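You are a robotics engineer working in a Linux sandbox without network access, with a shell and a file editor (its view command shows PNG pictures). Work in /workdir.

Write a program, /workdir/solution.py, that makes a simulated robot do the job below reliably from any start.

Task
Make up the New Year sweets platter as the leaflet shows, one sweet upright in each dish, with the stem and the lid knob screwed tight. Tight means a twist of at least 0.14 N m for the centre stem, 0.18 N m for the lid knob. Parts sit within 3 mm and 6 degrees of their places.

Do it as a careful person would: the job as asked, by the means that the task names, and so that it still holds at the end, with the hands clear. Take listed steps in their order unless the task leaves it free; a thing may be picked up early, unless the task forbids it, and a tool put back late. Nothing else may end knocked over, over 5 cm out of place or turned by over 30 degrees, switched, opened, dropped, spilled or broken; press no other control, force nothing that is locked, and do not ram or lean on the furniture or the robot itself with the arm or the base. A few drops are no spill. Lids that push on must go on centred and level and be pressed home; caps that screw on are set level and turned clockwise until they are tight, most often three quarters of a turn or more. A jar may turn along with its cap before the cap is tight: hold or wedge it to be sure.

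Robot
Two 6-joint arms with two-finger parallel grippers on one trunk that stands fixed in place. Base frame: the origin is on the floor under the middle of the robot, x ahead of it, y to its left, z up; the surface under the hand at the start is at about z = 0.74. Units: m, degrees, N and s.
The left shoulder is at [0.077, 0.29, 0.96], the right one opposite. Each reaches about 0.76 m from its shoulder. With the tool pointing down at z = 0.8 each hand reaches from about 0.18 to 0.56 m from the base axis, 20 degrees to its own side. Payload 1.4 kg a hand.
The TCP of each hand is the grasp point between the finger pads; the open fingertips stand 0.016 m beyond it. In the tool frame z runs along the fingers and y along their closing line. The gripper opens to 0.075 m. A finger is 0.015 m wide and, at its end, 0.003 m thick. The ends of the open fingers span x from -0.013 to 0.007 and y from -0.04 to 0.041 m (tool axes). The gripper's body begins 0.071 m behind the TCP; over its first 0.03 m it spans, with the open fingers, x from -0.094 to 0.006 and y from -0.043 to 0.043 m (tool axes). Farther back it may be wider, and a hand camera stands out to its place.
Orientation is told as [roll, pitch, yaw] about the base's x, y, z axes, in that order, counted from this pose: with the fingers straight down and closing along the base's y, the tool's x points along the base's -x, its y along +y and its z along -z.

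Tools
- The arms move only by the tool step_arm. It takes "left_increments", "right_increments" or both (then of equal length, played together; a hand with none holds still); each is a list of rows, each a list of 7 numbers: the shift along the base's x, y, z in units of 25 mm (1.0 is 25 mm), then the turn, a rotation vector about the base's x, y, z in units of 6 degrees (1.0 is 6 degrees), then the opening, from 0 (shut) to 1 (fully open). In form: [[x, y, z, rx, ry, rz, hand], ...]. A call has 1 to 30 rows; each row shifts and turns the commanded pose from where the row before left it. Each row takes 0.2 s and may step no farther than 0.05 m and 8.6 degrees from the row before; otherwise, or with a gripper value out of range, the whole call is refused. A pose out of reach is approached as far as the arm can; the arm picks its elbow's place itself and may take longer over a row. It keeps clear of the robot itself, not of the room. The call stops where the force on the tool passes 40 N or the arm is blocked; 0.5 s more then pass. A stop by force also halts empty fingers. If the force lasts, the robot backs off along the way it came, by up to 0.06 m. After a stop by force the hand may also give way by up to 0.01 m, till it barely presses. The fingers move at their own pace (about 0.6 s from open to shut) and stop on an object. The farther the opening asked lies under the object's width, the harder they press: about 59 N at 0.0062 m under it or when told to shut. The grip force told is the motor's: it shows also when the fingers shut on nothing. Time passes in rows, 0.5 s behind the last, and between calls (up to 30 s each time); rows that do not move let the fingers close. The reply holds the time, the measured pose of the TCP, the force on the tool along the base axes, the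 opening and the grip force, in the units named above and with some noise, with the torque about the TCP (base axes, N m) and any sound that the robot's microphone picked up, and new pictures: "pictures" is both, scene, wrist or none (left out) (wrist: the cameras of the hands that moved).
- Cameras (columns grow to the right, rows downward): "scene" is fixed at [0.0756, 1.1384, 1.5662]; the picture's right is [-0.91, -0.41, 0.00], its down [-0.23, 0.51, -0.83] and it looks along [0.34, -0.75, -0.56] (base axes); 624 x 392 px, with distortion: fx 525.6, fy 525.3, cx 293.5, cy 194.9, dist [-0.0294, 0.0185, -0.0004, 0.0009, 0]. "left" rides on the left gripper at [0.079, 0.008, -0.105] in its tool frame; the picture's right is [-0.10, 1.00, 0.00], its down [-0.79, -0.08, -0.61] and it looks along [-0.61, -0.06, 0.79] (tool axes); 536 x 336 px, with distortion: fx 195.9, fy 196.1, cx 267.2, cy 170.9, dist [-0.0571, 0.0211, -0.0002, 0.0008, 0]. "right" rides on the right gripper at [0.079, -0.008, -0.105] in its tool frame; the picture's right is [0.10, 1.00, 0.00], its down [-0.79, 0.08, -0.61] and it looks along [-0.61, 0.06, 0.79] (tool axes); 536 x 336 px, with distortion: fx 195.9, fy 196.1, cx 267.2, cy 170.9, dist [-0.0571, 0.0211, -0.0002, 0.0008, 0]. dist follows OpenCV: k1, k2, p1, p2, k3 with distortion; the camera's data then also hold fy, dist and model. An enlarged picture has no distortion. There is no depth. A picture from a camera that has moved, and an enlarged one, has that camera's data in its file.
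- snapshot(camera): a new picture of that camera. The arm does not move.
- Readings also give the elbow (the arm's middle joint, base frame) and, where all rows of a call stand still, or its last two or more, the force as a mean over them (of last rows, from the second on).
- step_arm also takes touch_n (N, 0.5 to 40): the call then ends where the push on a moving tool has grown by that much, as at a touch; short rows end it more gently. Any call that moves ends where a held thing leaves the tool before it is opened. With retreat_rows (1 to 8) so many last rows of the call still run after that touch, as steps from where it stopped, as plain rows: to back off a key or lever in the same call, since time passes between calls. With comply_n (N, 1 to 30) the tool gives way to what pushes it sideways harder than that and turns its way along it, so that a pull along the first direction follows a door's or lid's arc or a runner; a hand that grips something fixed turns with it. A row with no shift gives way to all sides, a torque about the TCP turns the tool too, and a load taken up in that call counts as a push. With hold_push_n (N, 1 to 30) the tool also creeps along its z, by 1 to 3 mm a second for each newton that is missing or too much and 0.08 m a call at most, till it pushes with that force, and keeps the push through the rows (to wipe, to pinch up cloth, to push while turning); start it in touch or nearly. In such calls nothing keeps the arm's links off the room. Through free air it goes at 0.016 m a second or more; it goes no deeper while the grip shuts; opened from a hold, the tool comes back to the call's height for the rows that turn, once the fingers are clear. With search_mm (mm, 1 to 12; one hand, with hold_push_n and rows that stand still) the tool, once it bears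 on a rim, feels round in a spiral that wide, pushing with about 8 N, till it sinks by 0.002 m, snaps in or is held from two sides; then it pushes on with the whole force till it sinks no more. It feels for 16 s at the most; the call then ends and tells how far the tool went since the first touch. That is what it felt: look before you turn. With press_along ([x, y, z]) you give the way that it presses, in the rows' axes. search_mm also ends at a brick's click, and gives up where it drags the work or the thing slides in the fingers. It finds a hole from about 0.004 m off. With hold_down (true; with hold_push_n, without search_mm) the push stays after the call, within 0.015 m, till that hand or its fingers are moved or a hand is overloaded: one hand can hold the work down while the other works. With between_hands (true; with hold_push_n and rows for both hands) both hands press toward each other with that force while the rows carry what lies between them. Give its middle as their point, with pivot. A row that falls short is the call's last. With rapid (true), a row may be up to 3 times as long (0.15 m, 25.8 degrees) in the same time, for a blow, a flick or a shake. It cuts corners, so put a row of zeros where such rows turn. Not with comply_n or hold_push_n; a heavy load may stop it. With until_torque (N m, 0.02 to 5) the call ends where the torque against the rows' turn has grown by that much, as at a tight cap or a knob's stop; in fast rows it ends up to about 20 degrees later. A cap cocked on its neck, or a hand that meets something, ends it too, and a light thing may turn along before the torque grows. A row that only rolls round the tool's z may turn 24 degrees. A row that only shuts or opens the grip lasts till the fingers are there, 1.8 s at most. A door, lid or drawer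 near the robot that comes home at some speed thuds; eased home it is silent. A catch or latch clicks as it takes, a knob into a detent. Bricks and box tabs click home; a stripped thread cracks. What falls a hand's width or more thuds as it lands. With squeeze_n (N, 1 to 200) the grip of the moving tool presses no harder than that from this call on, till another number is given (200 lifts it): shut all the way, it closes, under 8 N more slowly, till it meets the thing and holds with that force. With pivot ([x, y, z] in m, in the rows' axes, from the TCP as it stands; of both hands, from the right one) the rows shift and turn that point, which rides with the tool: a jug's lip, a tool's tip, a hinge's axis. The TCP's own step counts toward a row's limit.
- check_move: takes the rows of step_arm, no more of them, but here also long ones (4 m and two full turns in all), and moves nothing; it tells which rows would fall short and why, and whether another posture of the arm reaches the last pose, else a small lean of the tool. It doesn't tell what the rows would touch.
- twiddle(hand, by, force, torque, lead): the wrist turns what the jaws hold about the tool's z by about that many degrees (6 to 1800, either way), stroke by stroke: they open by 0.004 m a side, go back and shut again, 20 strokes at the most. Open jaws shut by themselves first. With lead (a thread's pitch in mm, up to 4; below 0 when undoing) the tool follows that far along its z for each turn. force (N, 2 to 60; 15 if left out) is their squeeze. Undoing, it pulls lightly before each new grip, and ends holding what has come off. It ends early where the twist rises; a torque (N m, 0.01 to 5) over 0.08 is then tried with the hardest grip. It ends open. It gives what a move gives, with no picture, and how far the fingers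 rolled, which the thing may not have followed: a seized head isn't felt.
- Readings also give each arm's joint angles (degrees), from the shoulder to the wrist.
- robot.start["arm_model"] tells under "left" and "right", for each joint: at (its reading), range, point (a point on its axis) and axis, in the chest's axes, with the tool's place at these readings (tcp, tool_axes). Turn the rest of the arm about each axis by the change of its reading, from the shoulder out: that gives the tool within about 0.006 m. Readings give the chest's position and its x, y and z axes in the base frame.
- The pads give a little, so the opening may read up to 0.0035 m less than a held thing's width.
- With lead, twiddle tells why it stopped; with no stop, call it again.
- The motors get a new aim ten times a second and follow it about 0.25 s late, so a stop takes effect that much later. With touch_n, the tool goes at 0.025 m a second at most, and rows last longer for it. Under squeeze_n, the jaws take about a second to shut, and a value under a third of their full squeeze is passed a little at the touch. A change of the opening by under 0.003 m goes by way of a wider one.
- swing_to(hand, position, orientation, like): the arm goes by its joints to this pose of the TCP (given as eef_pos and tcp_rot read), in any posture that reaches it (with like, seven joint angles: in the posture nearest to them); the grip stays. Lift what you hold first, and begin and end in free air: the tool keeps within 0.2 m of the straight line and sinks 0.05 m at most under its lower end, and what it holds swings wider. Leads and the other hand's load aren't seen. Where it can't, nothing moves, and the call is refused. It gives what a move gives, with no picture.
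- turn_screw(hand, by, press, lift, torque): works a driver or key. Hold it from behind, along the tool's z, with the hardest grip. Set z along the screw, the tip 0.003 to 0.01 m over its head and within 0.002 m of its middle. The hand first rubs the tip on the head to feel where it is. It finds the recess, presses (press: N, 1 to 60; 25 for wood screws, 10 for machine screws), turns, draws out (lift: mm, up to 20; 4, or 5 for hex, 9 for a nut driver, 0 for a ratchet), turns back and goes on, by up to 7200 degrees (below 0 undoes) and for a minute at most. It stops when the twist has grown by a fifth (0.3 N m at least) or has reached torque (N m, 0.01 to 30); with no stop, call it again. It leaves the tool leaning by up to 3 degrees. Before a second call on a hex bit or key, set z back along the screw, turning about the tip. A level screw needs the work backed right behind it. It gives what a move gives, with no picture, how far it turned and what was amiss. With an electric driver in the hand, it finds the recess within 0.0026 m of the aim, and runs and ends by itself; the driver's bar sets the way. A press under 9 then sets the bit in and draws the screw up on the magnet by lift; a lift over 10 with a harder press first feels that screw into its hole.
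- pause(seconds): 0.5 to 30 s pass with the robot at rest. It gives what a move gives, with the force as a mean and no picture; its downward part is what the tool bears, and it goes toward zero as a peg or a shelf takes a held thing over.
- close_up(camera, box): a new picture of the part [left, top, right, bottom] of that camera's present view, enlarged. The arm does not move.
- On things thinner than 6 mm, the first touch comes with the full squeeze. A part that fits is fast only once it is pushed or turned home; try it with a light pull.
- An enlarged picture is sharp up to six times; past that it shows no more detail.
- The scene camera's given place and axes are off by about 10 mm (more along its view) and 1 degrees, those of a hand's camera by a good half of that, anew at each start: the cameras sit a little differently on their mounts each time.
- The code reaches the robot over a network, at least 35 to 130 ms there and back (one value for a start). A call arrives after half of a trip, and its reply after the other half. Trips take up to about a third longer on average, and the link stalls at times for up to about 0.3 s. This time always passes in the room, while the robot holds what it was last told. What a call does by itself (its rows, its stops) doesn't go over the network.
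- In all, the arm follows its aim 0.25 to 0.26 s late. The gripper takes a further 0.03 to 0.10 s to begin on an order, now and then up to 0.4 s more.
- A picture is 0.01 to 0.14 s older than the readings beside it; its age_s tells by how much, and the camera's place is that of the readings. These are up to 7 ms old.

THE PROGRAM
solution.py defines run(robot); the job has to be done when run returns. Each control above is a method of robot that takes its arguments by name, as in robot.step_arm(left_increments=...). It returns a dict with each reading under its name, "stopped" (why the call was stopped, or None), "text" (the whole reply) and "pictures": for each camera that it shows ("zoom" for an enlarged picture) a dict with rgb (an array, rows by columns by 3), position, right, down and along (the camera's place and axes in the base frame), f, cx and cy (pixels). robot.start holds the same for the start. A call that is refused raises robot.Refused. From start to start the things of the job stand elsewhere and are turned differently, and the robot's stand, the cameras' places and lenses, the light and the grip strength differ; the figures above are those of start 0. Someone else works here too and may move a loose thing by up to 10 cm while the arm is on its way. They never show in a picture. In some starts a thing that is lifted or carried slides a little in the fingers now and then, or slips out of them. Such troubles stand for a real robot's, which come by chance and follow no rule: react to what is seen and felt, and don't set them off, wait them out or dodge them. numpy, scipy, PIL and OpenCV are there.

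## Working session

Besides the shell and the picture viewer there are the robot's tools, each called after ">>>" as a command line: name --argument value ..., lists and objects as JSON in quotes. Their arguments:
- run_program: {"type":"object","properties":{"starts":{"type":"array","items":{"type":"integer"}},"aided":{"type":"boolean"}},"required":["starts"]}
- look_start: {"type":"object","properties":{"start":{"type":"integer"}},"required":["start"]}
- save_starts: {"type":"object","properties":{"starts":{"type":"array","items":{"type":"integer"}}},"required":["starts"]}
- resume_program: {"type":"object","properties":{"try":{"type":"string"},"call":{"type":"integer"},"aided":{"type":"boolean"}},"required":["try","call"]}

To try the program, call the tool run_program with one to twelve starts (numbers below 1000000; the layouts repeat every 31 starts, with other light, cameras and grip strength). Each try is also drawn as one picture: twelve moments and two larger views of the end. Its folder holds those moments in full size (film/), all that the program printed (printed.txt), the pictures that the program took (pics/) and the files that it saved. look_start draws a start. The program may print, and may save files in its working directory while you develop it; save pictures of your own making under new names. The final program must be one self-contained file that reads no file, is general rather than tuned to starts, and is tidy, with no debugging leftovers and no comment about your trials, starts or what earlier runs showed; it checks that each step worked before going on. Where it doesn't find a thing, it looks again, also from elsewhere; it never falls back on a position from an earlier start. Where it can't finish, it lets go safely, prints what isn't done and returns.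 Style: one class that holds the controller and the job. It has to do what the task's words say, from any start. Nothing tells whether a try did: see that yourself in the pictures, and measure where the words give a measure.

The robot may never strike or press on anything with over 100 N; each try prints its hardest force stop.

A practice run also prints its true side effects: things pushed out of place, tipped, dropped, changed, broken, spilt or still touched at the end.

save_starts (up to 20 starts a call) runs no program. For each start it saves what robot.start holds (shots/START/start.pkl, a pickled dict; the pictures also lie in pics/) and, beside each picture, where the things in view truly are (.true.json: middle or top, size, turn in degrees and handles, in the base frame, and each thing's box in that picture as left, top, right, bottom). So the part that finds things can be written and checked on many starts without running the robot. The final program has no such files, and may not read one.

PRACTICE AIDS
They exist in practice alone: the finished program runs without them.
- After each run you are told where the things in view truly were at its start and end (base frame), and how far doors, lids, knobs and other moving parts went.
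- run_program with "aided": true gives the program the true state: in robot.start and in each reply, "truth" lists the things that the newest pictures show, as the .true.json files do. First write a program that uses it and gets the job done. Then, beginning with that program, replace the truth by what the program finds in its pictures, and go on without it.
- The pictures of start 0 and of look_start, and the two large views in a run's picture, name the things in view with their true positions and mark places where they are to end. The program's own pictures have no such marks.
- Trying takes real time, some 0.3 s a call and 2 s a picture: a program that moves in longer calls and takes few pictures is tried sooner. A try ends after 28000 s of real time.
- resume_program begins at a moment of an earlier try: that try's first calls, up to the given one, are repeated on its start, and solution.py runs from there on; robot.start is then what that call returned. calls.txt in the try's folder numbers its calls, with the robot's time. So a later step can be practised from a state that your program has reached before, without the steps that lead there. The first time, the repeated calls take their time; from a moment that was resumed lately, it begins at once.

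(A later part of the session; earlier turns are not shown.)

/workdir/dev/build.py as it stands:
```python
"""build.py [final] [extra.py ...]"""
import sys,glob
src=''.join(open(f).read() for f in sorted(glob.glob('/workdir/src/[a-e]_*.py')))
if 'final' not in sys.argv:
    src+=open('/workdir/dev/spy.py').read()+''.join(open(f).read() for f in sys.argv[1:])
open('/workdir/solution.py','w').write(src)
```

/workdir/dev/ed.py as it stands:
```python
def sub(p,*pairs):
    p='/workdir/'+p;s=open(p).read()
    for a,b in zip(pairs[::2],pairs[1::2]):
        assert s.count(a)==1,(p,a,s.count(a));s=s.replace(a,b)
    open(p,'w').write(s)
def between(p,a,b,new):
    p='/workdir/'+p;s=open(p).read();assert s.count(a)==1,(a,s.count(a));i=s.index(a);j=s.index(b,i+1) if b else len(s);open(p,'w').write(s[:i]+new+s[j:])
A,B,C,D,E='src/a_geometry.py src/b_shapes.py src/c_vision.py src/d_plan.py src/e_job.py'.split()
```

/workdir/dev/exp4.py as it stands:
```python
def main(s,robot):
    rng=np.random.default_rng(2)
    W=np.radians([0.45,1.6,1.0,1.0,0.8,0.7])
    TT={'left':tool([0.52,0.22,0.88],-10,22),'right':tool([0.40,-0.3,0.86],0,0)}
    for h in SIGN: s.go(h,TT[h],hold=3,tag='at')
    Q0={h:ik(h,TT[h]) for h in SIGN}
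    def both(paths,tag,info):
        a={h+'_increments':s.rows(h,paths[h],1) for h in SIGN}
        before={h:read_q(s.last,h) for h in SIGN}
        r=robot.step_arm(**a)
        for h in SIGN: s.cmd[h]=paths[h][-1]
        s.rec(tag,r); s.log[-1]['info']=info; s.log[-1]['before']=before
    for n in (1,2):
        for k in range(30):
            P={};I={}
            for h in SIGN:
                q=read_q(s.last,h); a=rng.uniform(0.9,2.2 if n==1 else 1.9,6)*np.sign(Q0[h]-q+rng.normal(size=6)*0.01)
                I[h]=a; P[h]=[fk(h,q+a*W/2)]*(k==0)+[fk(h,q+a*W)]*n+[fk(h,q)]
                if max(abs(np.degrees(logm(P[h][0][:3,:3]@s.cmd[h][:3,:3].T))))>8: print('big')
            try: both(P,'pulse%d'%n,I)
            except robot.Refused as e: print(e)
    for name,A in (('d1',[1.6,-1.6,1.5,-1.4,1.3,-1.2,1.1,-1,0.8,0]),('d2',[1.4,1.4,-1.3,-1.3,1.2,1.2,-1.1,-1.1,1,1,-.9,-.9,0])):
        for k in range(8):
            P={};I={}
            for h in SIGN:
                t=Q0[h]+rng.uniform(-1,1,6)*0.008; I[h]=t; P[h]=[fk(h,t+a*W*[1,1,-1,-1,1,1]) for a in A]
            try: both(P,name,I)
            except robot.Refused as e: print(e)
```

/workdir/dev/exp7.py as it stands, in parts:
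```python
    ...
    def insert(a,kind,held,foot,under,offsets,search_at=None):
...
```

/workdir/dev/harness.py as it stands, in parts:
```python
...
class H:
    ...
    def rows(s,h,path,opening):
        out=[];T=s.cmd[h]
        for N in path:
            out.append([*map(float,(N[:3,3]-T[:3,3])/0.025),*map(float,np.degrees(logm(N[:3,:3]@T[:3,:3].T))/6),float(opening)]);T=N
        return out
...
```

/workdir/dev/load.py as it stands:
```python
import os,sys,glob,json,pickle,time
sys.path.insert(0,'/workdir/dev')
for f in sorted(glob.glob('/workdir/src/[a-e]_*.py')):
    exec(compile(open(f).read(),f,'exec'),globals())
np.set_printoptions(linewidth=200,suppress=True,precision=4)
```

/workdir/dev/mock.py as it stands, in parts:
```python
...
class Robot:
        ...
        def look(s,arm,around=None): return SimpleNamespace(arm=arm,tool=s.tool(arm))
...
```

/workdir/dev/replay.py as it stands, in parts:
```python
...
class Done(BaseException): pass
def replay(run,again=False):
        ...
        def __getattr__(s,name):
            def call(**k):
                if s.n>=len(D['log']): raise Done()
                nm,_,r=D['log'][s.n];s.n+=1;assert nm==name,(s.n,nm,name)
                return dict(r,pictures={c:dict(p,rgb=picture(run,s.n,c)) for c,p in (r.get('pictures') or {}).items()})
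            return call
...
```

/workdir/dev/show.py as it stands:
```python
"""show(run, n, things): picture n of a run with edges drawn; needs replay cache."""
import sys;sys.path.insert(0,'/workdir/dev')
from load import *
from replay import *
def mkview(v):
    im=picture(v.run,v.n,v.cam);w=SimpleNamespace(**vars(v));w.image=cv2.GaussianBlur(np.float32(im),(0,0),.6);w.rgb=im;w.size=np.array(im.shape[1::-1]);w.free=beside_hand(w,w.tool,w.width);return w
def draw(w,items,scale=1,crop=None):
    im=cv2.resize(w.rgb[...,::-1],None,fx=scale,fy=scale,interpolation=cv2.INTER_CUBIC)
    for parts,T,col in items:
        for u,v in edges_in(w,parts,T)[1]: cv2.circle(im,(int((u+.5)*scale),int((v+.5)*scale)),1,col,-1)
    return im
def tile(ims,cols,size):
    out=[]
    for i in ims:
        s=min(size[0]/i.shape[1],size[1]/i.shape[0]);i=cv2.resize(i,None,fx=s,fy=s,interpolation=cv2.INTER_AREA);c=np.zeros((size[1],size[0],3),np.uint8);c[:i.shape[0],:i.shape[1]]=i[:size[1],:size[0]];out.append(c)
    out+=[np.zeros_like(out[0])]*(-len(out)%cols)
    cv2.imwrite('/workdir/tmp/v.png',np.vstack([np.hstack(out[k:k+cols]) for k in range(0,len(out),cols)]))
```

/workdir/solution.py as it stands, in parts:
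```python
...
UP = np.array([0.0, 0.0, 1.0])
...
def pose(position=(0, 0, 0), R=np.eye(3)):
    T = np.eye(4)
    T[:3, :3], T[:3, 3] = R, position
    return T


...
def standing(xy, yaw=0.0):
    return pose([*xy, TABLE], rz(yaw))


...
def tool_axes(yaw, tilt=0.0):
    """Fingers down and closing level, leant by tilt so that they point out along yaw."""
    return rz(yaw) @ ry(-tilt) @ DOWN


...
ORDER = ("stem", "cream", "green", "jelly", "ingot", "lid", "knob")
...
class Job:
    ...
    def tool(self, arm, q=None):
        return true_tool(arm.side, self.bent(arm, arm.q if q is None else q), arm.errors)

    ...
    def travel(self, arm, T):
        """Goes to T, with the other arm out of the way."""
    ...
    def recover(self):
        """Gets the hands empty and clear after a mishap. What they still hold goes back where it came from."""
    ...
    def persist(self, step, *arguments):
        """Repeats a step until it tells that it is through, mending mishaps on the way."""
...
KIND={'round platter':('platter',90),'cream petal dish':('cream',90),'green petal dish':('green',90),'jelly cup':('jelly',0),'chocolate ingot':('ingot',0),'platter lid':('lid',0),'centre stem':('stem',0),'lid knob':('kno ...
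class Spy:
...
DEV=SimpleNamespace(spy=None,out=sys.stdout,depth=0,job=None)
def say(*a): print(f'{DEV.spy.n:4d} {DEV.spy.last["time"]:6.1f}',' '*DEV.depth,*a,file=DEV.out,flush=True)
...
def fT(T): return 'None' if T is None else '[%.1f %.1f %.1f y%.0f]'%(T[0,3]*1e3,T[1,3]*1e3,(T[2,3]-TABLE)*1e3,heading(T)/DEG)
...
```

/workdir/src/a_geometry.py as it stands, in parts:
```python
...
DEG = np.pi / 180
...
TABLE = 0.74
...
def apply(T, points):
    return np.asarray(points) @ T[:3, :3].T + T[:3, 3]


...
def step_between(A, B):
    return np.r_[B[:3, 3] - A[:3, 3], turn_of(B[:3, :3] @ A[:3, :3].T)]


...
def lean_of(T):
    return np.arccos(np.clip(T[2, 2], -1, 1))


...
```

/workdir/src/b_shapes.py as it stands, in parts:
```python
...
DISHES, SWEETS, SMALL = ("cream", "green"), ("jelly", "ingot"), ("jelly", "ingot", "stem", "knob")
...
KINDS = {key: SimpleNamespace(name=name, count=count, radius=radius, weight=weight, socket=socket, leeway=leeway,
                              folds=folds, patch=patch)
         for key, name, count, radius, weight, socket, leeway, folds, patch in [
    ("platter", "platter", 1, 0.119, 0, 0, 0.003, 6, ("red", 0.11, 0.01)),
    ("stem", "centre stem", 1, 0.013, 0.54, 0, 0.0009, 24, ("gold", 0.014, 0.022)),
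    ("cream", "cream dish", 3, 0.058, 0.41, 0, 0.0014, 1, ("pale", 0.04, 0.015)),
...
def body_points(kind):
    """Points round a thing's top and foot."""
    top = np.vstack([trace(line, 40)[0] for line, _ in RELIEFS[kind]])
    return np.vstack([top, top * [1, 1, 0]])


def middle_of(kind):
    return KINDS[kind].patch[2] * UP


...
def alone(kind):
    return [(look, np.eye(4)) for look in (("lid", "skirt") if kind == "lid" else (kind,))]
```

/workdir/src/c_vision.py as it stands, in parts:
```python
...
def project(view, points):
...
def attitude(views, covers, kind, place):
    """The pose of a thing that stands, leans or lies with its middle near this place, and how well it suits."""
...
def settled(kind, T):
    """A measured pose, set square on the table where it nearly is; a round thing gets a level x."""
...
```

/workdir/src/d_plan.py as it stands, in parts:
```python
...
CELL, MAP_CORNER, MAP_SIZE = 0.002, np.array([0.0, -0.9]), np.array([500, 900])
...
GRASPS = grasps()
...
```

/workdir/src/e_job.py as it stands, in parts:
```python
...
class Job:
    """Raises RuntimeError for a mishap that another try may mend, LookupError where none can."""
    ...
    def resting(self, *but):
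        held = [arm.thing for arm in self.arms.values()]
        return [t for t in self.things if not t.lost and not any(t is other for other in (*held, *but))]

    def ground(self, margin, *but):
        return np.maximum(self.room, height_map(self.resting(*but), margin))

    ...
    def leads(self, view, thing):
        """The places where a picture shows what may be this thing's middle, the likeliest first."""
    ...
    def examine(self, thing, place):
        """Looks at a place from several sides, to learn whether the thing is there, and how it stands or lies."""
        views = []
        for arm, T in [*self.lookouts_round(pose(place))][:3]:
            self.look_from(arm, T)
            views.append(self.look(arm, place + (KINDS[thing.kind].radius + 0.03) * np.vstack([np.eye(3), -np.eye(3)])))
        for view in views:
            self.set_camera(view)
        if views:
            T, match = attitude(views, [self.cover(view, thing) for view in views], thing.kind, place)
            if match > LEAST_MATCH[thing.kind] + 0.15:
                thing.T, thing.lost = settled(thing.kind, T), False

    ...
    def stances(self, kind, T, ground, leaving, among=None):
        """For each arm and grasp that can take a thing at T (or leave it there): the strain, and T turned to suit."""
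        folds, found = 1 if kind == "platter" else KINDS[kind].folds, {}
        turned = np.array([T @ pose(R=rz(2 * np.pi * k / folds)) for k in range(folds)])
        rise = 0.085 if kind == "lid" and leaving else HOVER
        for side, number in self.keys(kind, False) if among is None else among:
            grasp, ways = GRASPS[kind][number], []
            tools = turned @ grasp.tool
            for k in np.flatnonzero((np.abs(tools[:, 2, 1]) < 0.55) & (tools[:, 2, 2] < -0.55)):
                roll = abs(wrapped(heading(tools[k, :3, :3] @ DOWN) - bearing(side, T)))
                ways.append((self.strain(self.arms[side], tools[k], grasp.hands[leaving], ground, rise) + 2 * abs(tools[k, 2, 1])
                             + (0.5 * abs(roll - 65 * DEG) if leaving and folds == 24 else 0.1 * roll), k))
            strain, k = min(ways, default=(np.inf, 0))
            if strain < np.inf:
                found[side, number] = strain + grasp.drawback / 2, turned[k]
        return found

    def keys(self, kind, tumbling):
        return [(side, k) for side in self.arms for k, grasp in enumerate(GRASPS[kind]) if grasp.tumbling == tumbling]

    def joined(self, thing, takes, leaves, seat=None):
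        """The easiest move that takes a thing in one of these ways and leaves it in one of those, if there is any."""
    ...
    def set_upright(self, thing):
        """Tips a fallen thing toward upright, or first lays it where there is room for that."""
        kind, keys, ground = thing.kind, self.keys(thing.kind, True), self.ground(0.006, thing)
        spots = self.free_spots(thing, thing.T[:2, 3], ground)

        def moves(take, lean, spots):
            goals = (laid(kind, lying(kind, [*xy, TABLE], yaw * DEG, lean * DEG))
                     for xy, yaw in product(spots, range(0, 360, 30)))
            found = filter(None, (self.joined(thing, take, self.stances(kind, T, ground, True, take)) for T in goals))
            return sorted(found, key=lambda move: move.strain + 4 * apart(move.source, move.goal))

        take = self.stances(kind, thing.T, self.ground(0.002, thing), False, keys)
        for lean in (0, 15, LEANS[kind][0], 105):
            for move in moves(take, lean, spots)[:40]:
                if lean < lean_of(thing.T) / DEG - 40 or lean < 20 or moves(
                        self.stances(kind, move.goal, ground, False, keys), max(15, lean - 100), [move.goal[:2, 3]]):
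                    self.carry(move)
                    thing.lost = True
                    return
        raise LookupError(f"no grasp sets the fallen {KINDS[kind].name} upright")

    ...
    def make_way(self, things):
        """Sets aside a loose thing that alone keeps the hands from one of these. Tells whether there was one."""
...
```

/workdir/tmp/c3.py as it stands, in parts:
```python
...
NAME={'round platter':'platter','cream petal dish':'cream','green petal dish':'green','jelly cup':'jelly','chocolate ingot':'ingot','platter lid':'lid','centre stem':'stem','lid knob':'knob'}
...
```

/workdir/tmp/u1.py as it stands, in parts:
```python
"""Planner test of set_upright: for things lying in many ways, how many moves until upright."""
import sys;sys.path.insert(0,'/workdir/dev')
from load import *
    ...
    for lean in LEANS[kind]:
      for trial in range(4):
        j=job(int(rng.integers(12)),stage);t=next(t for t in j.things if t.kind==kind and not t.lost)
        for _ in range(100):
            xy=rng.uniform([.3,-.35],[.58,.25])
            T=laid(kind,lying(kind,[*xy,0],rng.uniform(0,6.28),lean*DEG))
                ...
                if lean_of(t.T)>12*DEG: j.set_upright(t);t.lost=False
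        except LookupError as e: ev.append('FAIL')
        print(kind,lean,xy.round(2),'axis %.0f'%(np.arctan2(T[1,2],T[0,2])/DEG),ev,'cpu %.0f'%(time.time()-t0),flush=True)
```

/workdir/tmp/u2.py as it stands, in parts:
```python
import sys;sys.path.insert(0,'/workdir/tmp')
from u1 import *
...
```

```bash
cd /workdir; python3 - <<'EOF'
s=open('tmp/u1.py').read()
s=s.replace("ev.append('FAIL')","ev.append('FAIL takes %d, bare %d, near %s'%(len(j.stances(kind,t.T,j.ground(.002,t),False,j.keys(kind,True))),len(j.stances(kind,t.T,j.room,False,j.keys(kind,True))),[(o.kind,round(1e3*np.linalg.norm(apply(o.T,body_points(o.kind))[:,:2]-xy,axis=1).min())) for o in j.resting(t) if np.linalg.norm(apply(o.T,body_points(o.kind))[:,:2]-xy,axis=1).min()<.06]))")
s=s.replace("[.3,-.35],[.58,.25]","[.3,-.3],[.55,.25]").replace("range(4):\n        j=job","range(8):\n        j=job").replace("print(kind,lean,xy","ev=ev if 'FAIL' in ev[-1] else len(ev);print(kind,lean,xy")
open('tmp/u1.py','w').write(s)
EOF
timeout 560 python3 tmp/u1.py 1 2>&1 | grep -v Warn; cat tmp/rep1.txt
```

```text
jelly 77 [0.42 0.24] axis -104 1 cpu 16
jelly 77 [0.34 0.23] axis 96 1 cpu 21
jelly 77 [ 0.49 -0.22] axis -155 ["FAIL takes 0, bare 14, near [('lid', 32)]"] cpu 1
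jelly 77 [ 0.5  -0.19] axis -61 1 cpu 8
jelly 77 [0.52 0.18] axis 80 1 cpu 17
jelly 77 [0.51 0.19] axis 148 1 cpu 9
jelly 77 [ 0.49 -0.18] axis -151 1 cpu 9
jelly 77 [ 0.33 -0.09] axis 61 1 cpu 2
jelly 180 [0.44 0.23] axis -171 2 cpu 7
jelly 180 [0.34 0.23] axis 55 2 cpu 11
jelly 180 [0.35 0.24] axis -177 2 cpu 7
jelly 180 [0.42 0.23] axis 13 2 cpu 7
jelly 180 [0.37 0.17] axis 128 2 cpu 11
jelly 180 [ 0.5  -0.16] axis -63 2 cpu 9
jelly 180 [0.54 0.22] axis -163 3 cpu 12
jelly 180 [ 0.31 -0.24] axis 40 2 cpu 8
ingot 75 [ 0.45 -0.16] axis 5 1 cpu 1
ingot 75 [ 0.37 -0.25] axis 177 1 cpu 1
ingot 75 [ 0.45 -0.28] axis 65 1 cpu 1
ingot 75 [ 0.49 -0.11] axis -42 1 cpu 0
ingot 75 [0.38 0.18] axis 61 1 cpu 1
ingot 75 [0.44 0.23] axis 75 1 cpu 1
ingot 75 [ 0.31 -0.09] axis 112 1 cpu 1
ingot 75 [ 0.46 -0.16] axis 54 1 cpu 0
ingot 142 [ 0.31 -0.18] axis -40 2 cpu 2
ingot 142 [ 0.32 -0.26] axis 8 2 cpu 1
ingot 142 [ 0.5  -0.15] axis 12 ['FAIL takes 6, bare 6, near []'] cpu 2
ingot 142 [ 0.46 -0.19] axis -2 2 cpu 2
ingot 142 [ 0.51 -0.27] axis -152 2 cpu 2
ingot 142 [0.5  0.21] axis 149 2 cpu 2
ingot 142 [0.33 0.23] axis 159 2 cpu 2
ingot 142 [ 0.51 -0.1 ] axis -110 2 cpu 1
stem 90 [0.4  0.24] axis 56 2 cpu 6
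stem 90 [ 0.37 -0.14] axis -109 1 cpu 4
stem 90 [ 0.35 -0.12] axis 105 1 cpu 4
stem 90 [0.34 0.04] axis -76 1 cpu 5
stem 90 [ 0.37 -0.07] axis 80 1 cpu 3
stem 90 [ 0.52 -0.19] axis -53 2 cpu 10
stem 90 [0.34 0.12] axis 22 2 cpu 10
stem 90 [0.39 0.  ] axis -117 1 cpu 4
knob 90 [0.37 0.23] axis 5 1 cpu 2
knob 90 [0.48 0.23] axis -176 1 cpu 5
knob 90 [0.53 0.2 ] axis -55 2 cpu 7
knob 90 [ 0.4  -0.15] axis -83 1 cpu 8
knob 90 [ 0.5  -0.29] axis -31 2 cpu 6
knob 90 [ 0.52 -0.19] axis 112 2 cpu 14
knob 90 [0.53 0.18] axis -41 2 cpu 7
knob 90 [ 0.31 -0.21] axis 180 2 cpu 16
022_start4 815
022_start5 677
022_start14 697
022_start15 641
```

```bash
cd /workdir; python3 - <<'EOF'
import sys;sys.path.insert(0,'/workdir/dev')
from ed import *
sub(E,"for side, number in self.keys(kind, False) if among is None else among:","""if among is None:
            fallen = kind in SMALL and lean_of(T) > 12 * DEG
            among = [(side, k) for side in self.arms for k, grasp in enumerate(GRASPS[kind]) if grasp.tumbling == fallen]
        for side, number in among:""",
'''    def keys(self, kind, tumbling):
        return [(side, k) for side in self.arms for k, grasp in enumerate(GRASPS[kind]) if grasp.tumbling == tumbling]

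''','',
"kind, keys, ground = thing.kind, self.keys(thing.kind, True), self.ground(0.006, thing)","kind, ground = thing.kind, self.ground(0.006, thing)",
"take = self.stances(kind, thing.T, self.ground(0.002, thing), False, keys)","take = self.stances(kind, thing.T, self.ground(0.003, thing), False) or self.stances(kind, thing.T, self.ground(0, thing), False)",
"self.stances(kind, move.goal, ground, False, keys), max(15, lean - 100)","self.stances(kind, move.goal, ground, False), max(15, lean - 100)",
'''        raise LookupError(f"no grasp sets the fallen {KINDS[kind].name} upright")''','''        if not self.make_way([thing]):
            raise LookupError(f"no grasp sets the fallen {KINDS[kind].name} upright")''')
EOF
sed -i 's/,j.keys(kind,True))/)/g' tmp/u1.py
cat > tmp/u3.py <<'EOF'
import sys;sys.path.insert(0,'/workdir/tmp')
from c3 import *
run,kind,lo,hi=sys.argv[1],sys.argv[2],int(sys.argv[3]),int(sys.argv[4])
R=replay(run);room=np.full(MAP_SIZE,TABLE,np.float32);ims=[];ws=[]
J=SimpleNamespace(room=room,resting=lambda *a:[],platter=None)
for n,v in R.views.items():
    if lo<=n<=hi:
        t=[t for t in v.truth or [] if NAME.get(t['name'])==kind and t['tilt']>20]
        if not t: continue
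        t=t[0];w=mkview(v);c=np.array(t['centre']);t0=time.time()
        L=Job.leads(J,w,SimpleNamespace(kind=kind))
        print(n,v.cam,'dist %.2f'%np.linalg.norm(c-w.T[:3,3]),'tilt',t['tilt'],'leads',[round(np.linalg.norm(p-c)*1e3) for p in L],'cpu %.1f'%(time.time()-t0),flush=True);ws.append((np.linalg.norm(c-w.T[:3,3]),w,c))
ws.sort(key=lambda x:x[0]);sel=[w for _,w,_ in ws[:6:2]];c=ws[0][2];t0=time.time()
T,m=attitude(sel,[None]*3,kind,c+[.008,-.005,0]);print('attitude',m,lean_of(T)/DEG,(apply(T,middle_of(kind))-c)*1e3,time.time()-t0);S=settled(kind,T);print(step_between(T,S)[:3]*1e3)
for w in sel:
    im=draw(w,[(alone(kind),T,(255,0,0))],4);u,v=(project(w,c)*4).astype(int);ims.append(im[max(0,v-150):v+150,max(0,u-150):u+150])
tile(ims,3,(300,300))
EOF
ls runs/022_start10/replay.pkl; python3 tmp/u3.py 022_start10 jelly 70 140
```

```text
runs/022_start10/replay.pkl
75 left dist 0.27 tilt 77 leads [295, 296, 308, 332, 293, 10] cpu 1.9
78 left dist 0.27 tilt 77 leads [10] cpu 1.6
81 left dist 0.27 tilt 77 leads [310, 294, 297, 11, 326] cpu 2.7
84 left dist 0.37 tilt 77 leads [8] cpu 1.3
87 left dist 0.35 tilt 77 leads [294, 295, 304, 311, 11] cpu 2.1
90 left dist 0.24 tilt 77 leads [13] cpu 1.9
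93 left dist 0.21 tilt 77 leads [332, 341, 350, 309, 370] cpu 1.1
96 left dist 0.25 tilt 77 leads [298, 360, 356] cpu 1.6
99 left dist 0.28 tilt 77 leads [321] cpu 0.9
102 left dist 0.31 tilt 77 leads [] cpu 0.0
105 left dist 0.35 tilt 77 leads [13, 12] cpu 1.0
108 left dist 0.35 tilt 77 leads [295, 312, 329] cpu 1.8
112 right dist 0.45 tilt 77 leads [296, 296] cpu 2.0
115 right dist 0.38 tilt 77 leads [] cpu 2.2
118 right dist 0.30 tilt 77 leads [] cpu 1.2
121 right dist 0.46 tilt 77 leads [] cpu 1.2
124 right dist 0.48 tilt 77 leads [] cpu 0.7
127 right dist 0.47 tilt 77 leads [606, 606, 617, 617] cpu 0.9
130 right dist 0.56 tilt 77 leads [295, 296, 281, 284] cpu 2.5
133 right dist 0.54 tilt 77 leads [606, 609, 281, 330] cpu 2.7
attitude 0.7730448501239575 73.96923693802955 [-9.7261  3.7531 -1.4539] 3.841261625289917
[0.     0.     4.3899]
```

View /workdir/tmp/v.png

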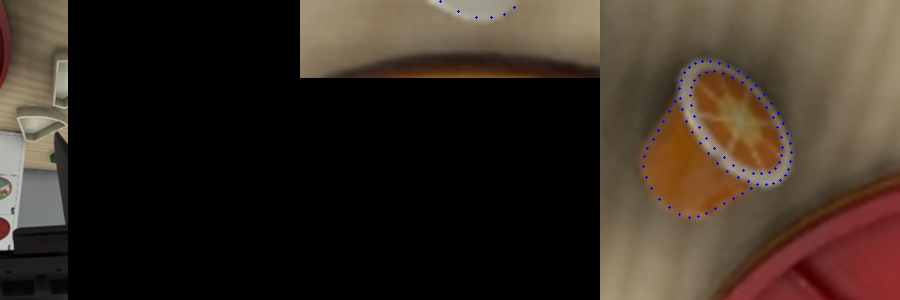

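```bash
cd /workdir; cat > dev/drops.py <<'EOF'

# ---- experiment: things are let go of on the way
DEV.max_mishaps=70;DEV.max_time=3000;DEV.drop=None;DEV.dropped={}
DEV.chance=dict(stem=.7,knob=.7,lid=.6,cream=.2,green=.2,jelly=.55,ingot=.55)
_cross=Job.cross
def cross_(j,arm,T):
    t=arm.thing
    if t and sys._getframe(3).f_code.co_name=='carry' and not arm.move.grasp.tumbling and DEV.dropped.get(t.number,0)<1 and DEV.rng.random()<DEV.chance.get(t.kind,0):
        DEV.drop=(arm,t);DEV.dropped[t.number]=1
    _cross(j,arm,T)
Job.cross=cross_
def step_(s,**k):
    call=Spy.__getattr__(s,'step_arm')
    if not DEV.drop: return call(**k)
    (arm,t),DEV.drop=DEV.drop,None;key=arm.side+'_increments';rows=[list(r) for r in k[key]];n=int(DEV.rng.integers(max(1,len(rows)-4)));rows=rows[:n+4]
    for r in rows[n:]: r[6]=min(1,(arm.width+.014)/.075)
    call(**{key:rows});r=call(**{key:[[0]*6+[rows[-1][6]]]*4+[[0]*7]*4});T=DEV.job.tool(arm)@arm.held
    s.snapshot(camera='scene');c=[u for u in s.truth if KIND.get(u['name'],(0,))[0]==t.kind and not any(o is not t and o.kind==t.kind and np.hypot(*(o.T[:2,3]-u['centre'][:2]))<.025 for o in DEV.job.things)]
    say('PRINT DROP',t.kind,'from',fT(T),'->',[(u['centre'],u['tilt']) for u in c],'platter',fT(DEV.job.platter.T))
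    return dict(r,stopped='dropped')
Spy.step_arm=step_
def experiment(j):
    DEV.rng=np.random.default_rng(int(abs(sum(DEV.spy.start['left_eef_pos']))*1e5));Job.screw_down=no_screw
    j.persist(j.survey)
    if j.platter.T[0,3]<.47:
        arm=j.arms['right'];x,y=j.platter.T[:2,3];j.travel(arm,pose([x+.10,y-.1,.885],tool_axes(0,22*DEG)));j.look(arm)
        for dy,z in ((-.07,.04),(-.14,.04),(-.07,.11),(-.14,.11)): j.look(arm,np.array([[x+.155+(z+s*.05)/1.6,y+dy+u*.055,TABLE+z+s*.05] for s in (-1,1) for u in (-1,1)]))
        say('PRINT leaflet')
    for step in [(j.draw_platter,)]+[(j.advance,k) for k in ORDER]:
        for _ in range(3):
            try: j.persist(*step);break
            except LookupError as e:
                say('PRINT GIVING UP',e);j.recover();j.things=[t for t in j.things if not t.lost]
                for t in j.things:
                    if t.kind in SMALL and lean_of(t.T)>12*DEG: t.T,t.done=standing(t.T[:2,3]),True
                if len(step)>1 and not any(t.kind==step[1] for t in j.things): break
def no_screw(j,t): t.tight=True
EOF
python3 dev/build.py dev/drops.py; python3 -c "
import ast;ast.parse(open('solution.py').read())"; python3 dev/mock.py 5; cp -r src old/src7
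```

```text
The platter is made up.
5 jeL*0.1 drag[0.5  0.07][0.41 0.04] stR1.6 crL0.7 crL0.3 crL0.2 grL0.2 grL1.1 grL*2.0 grL1.1 jeL0.2 jeL0.2 jeR0.1 inL0.1 inR0.2 inR1.6 liR0.2 knR0.2 | calls 409 sim 892 cpu 29
```

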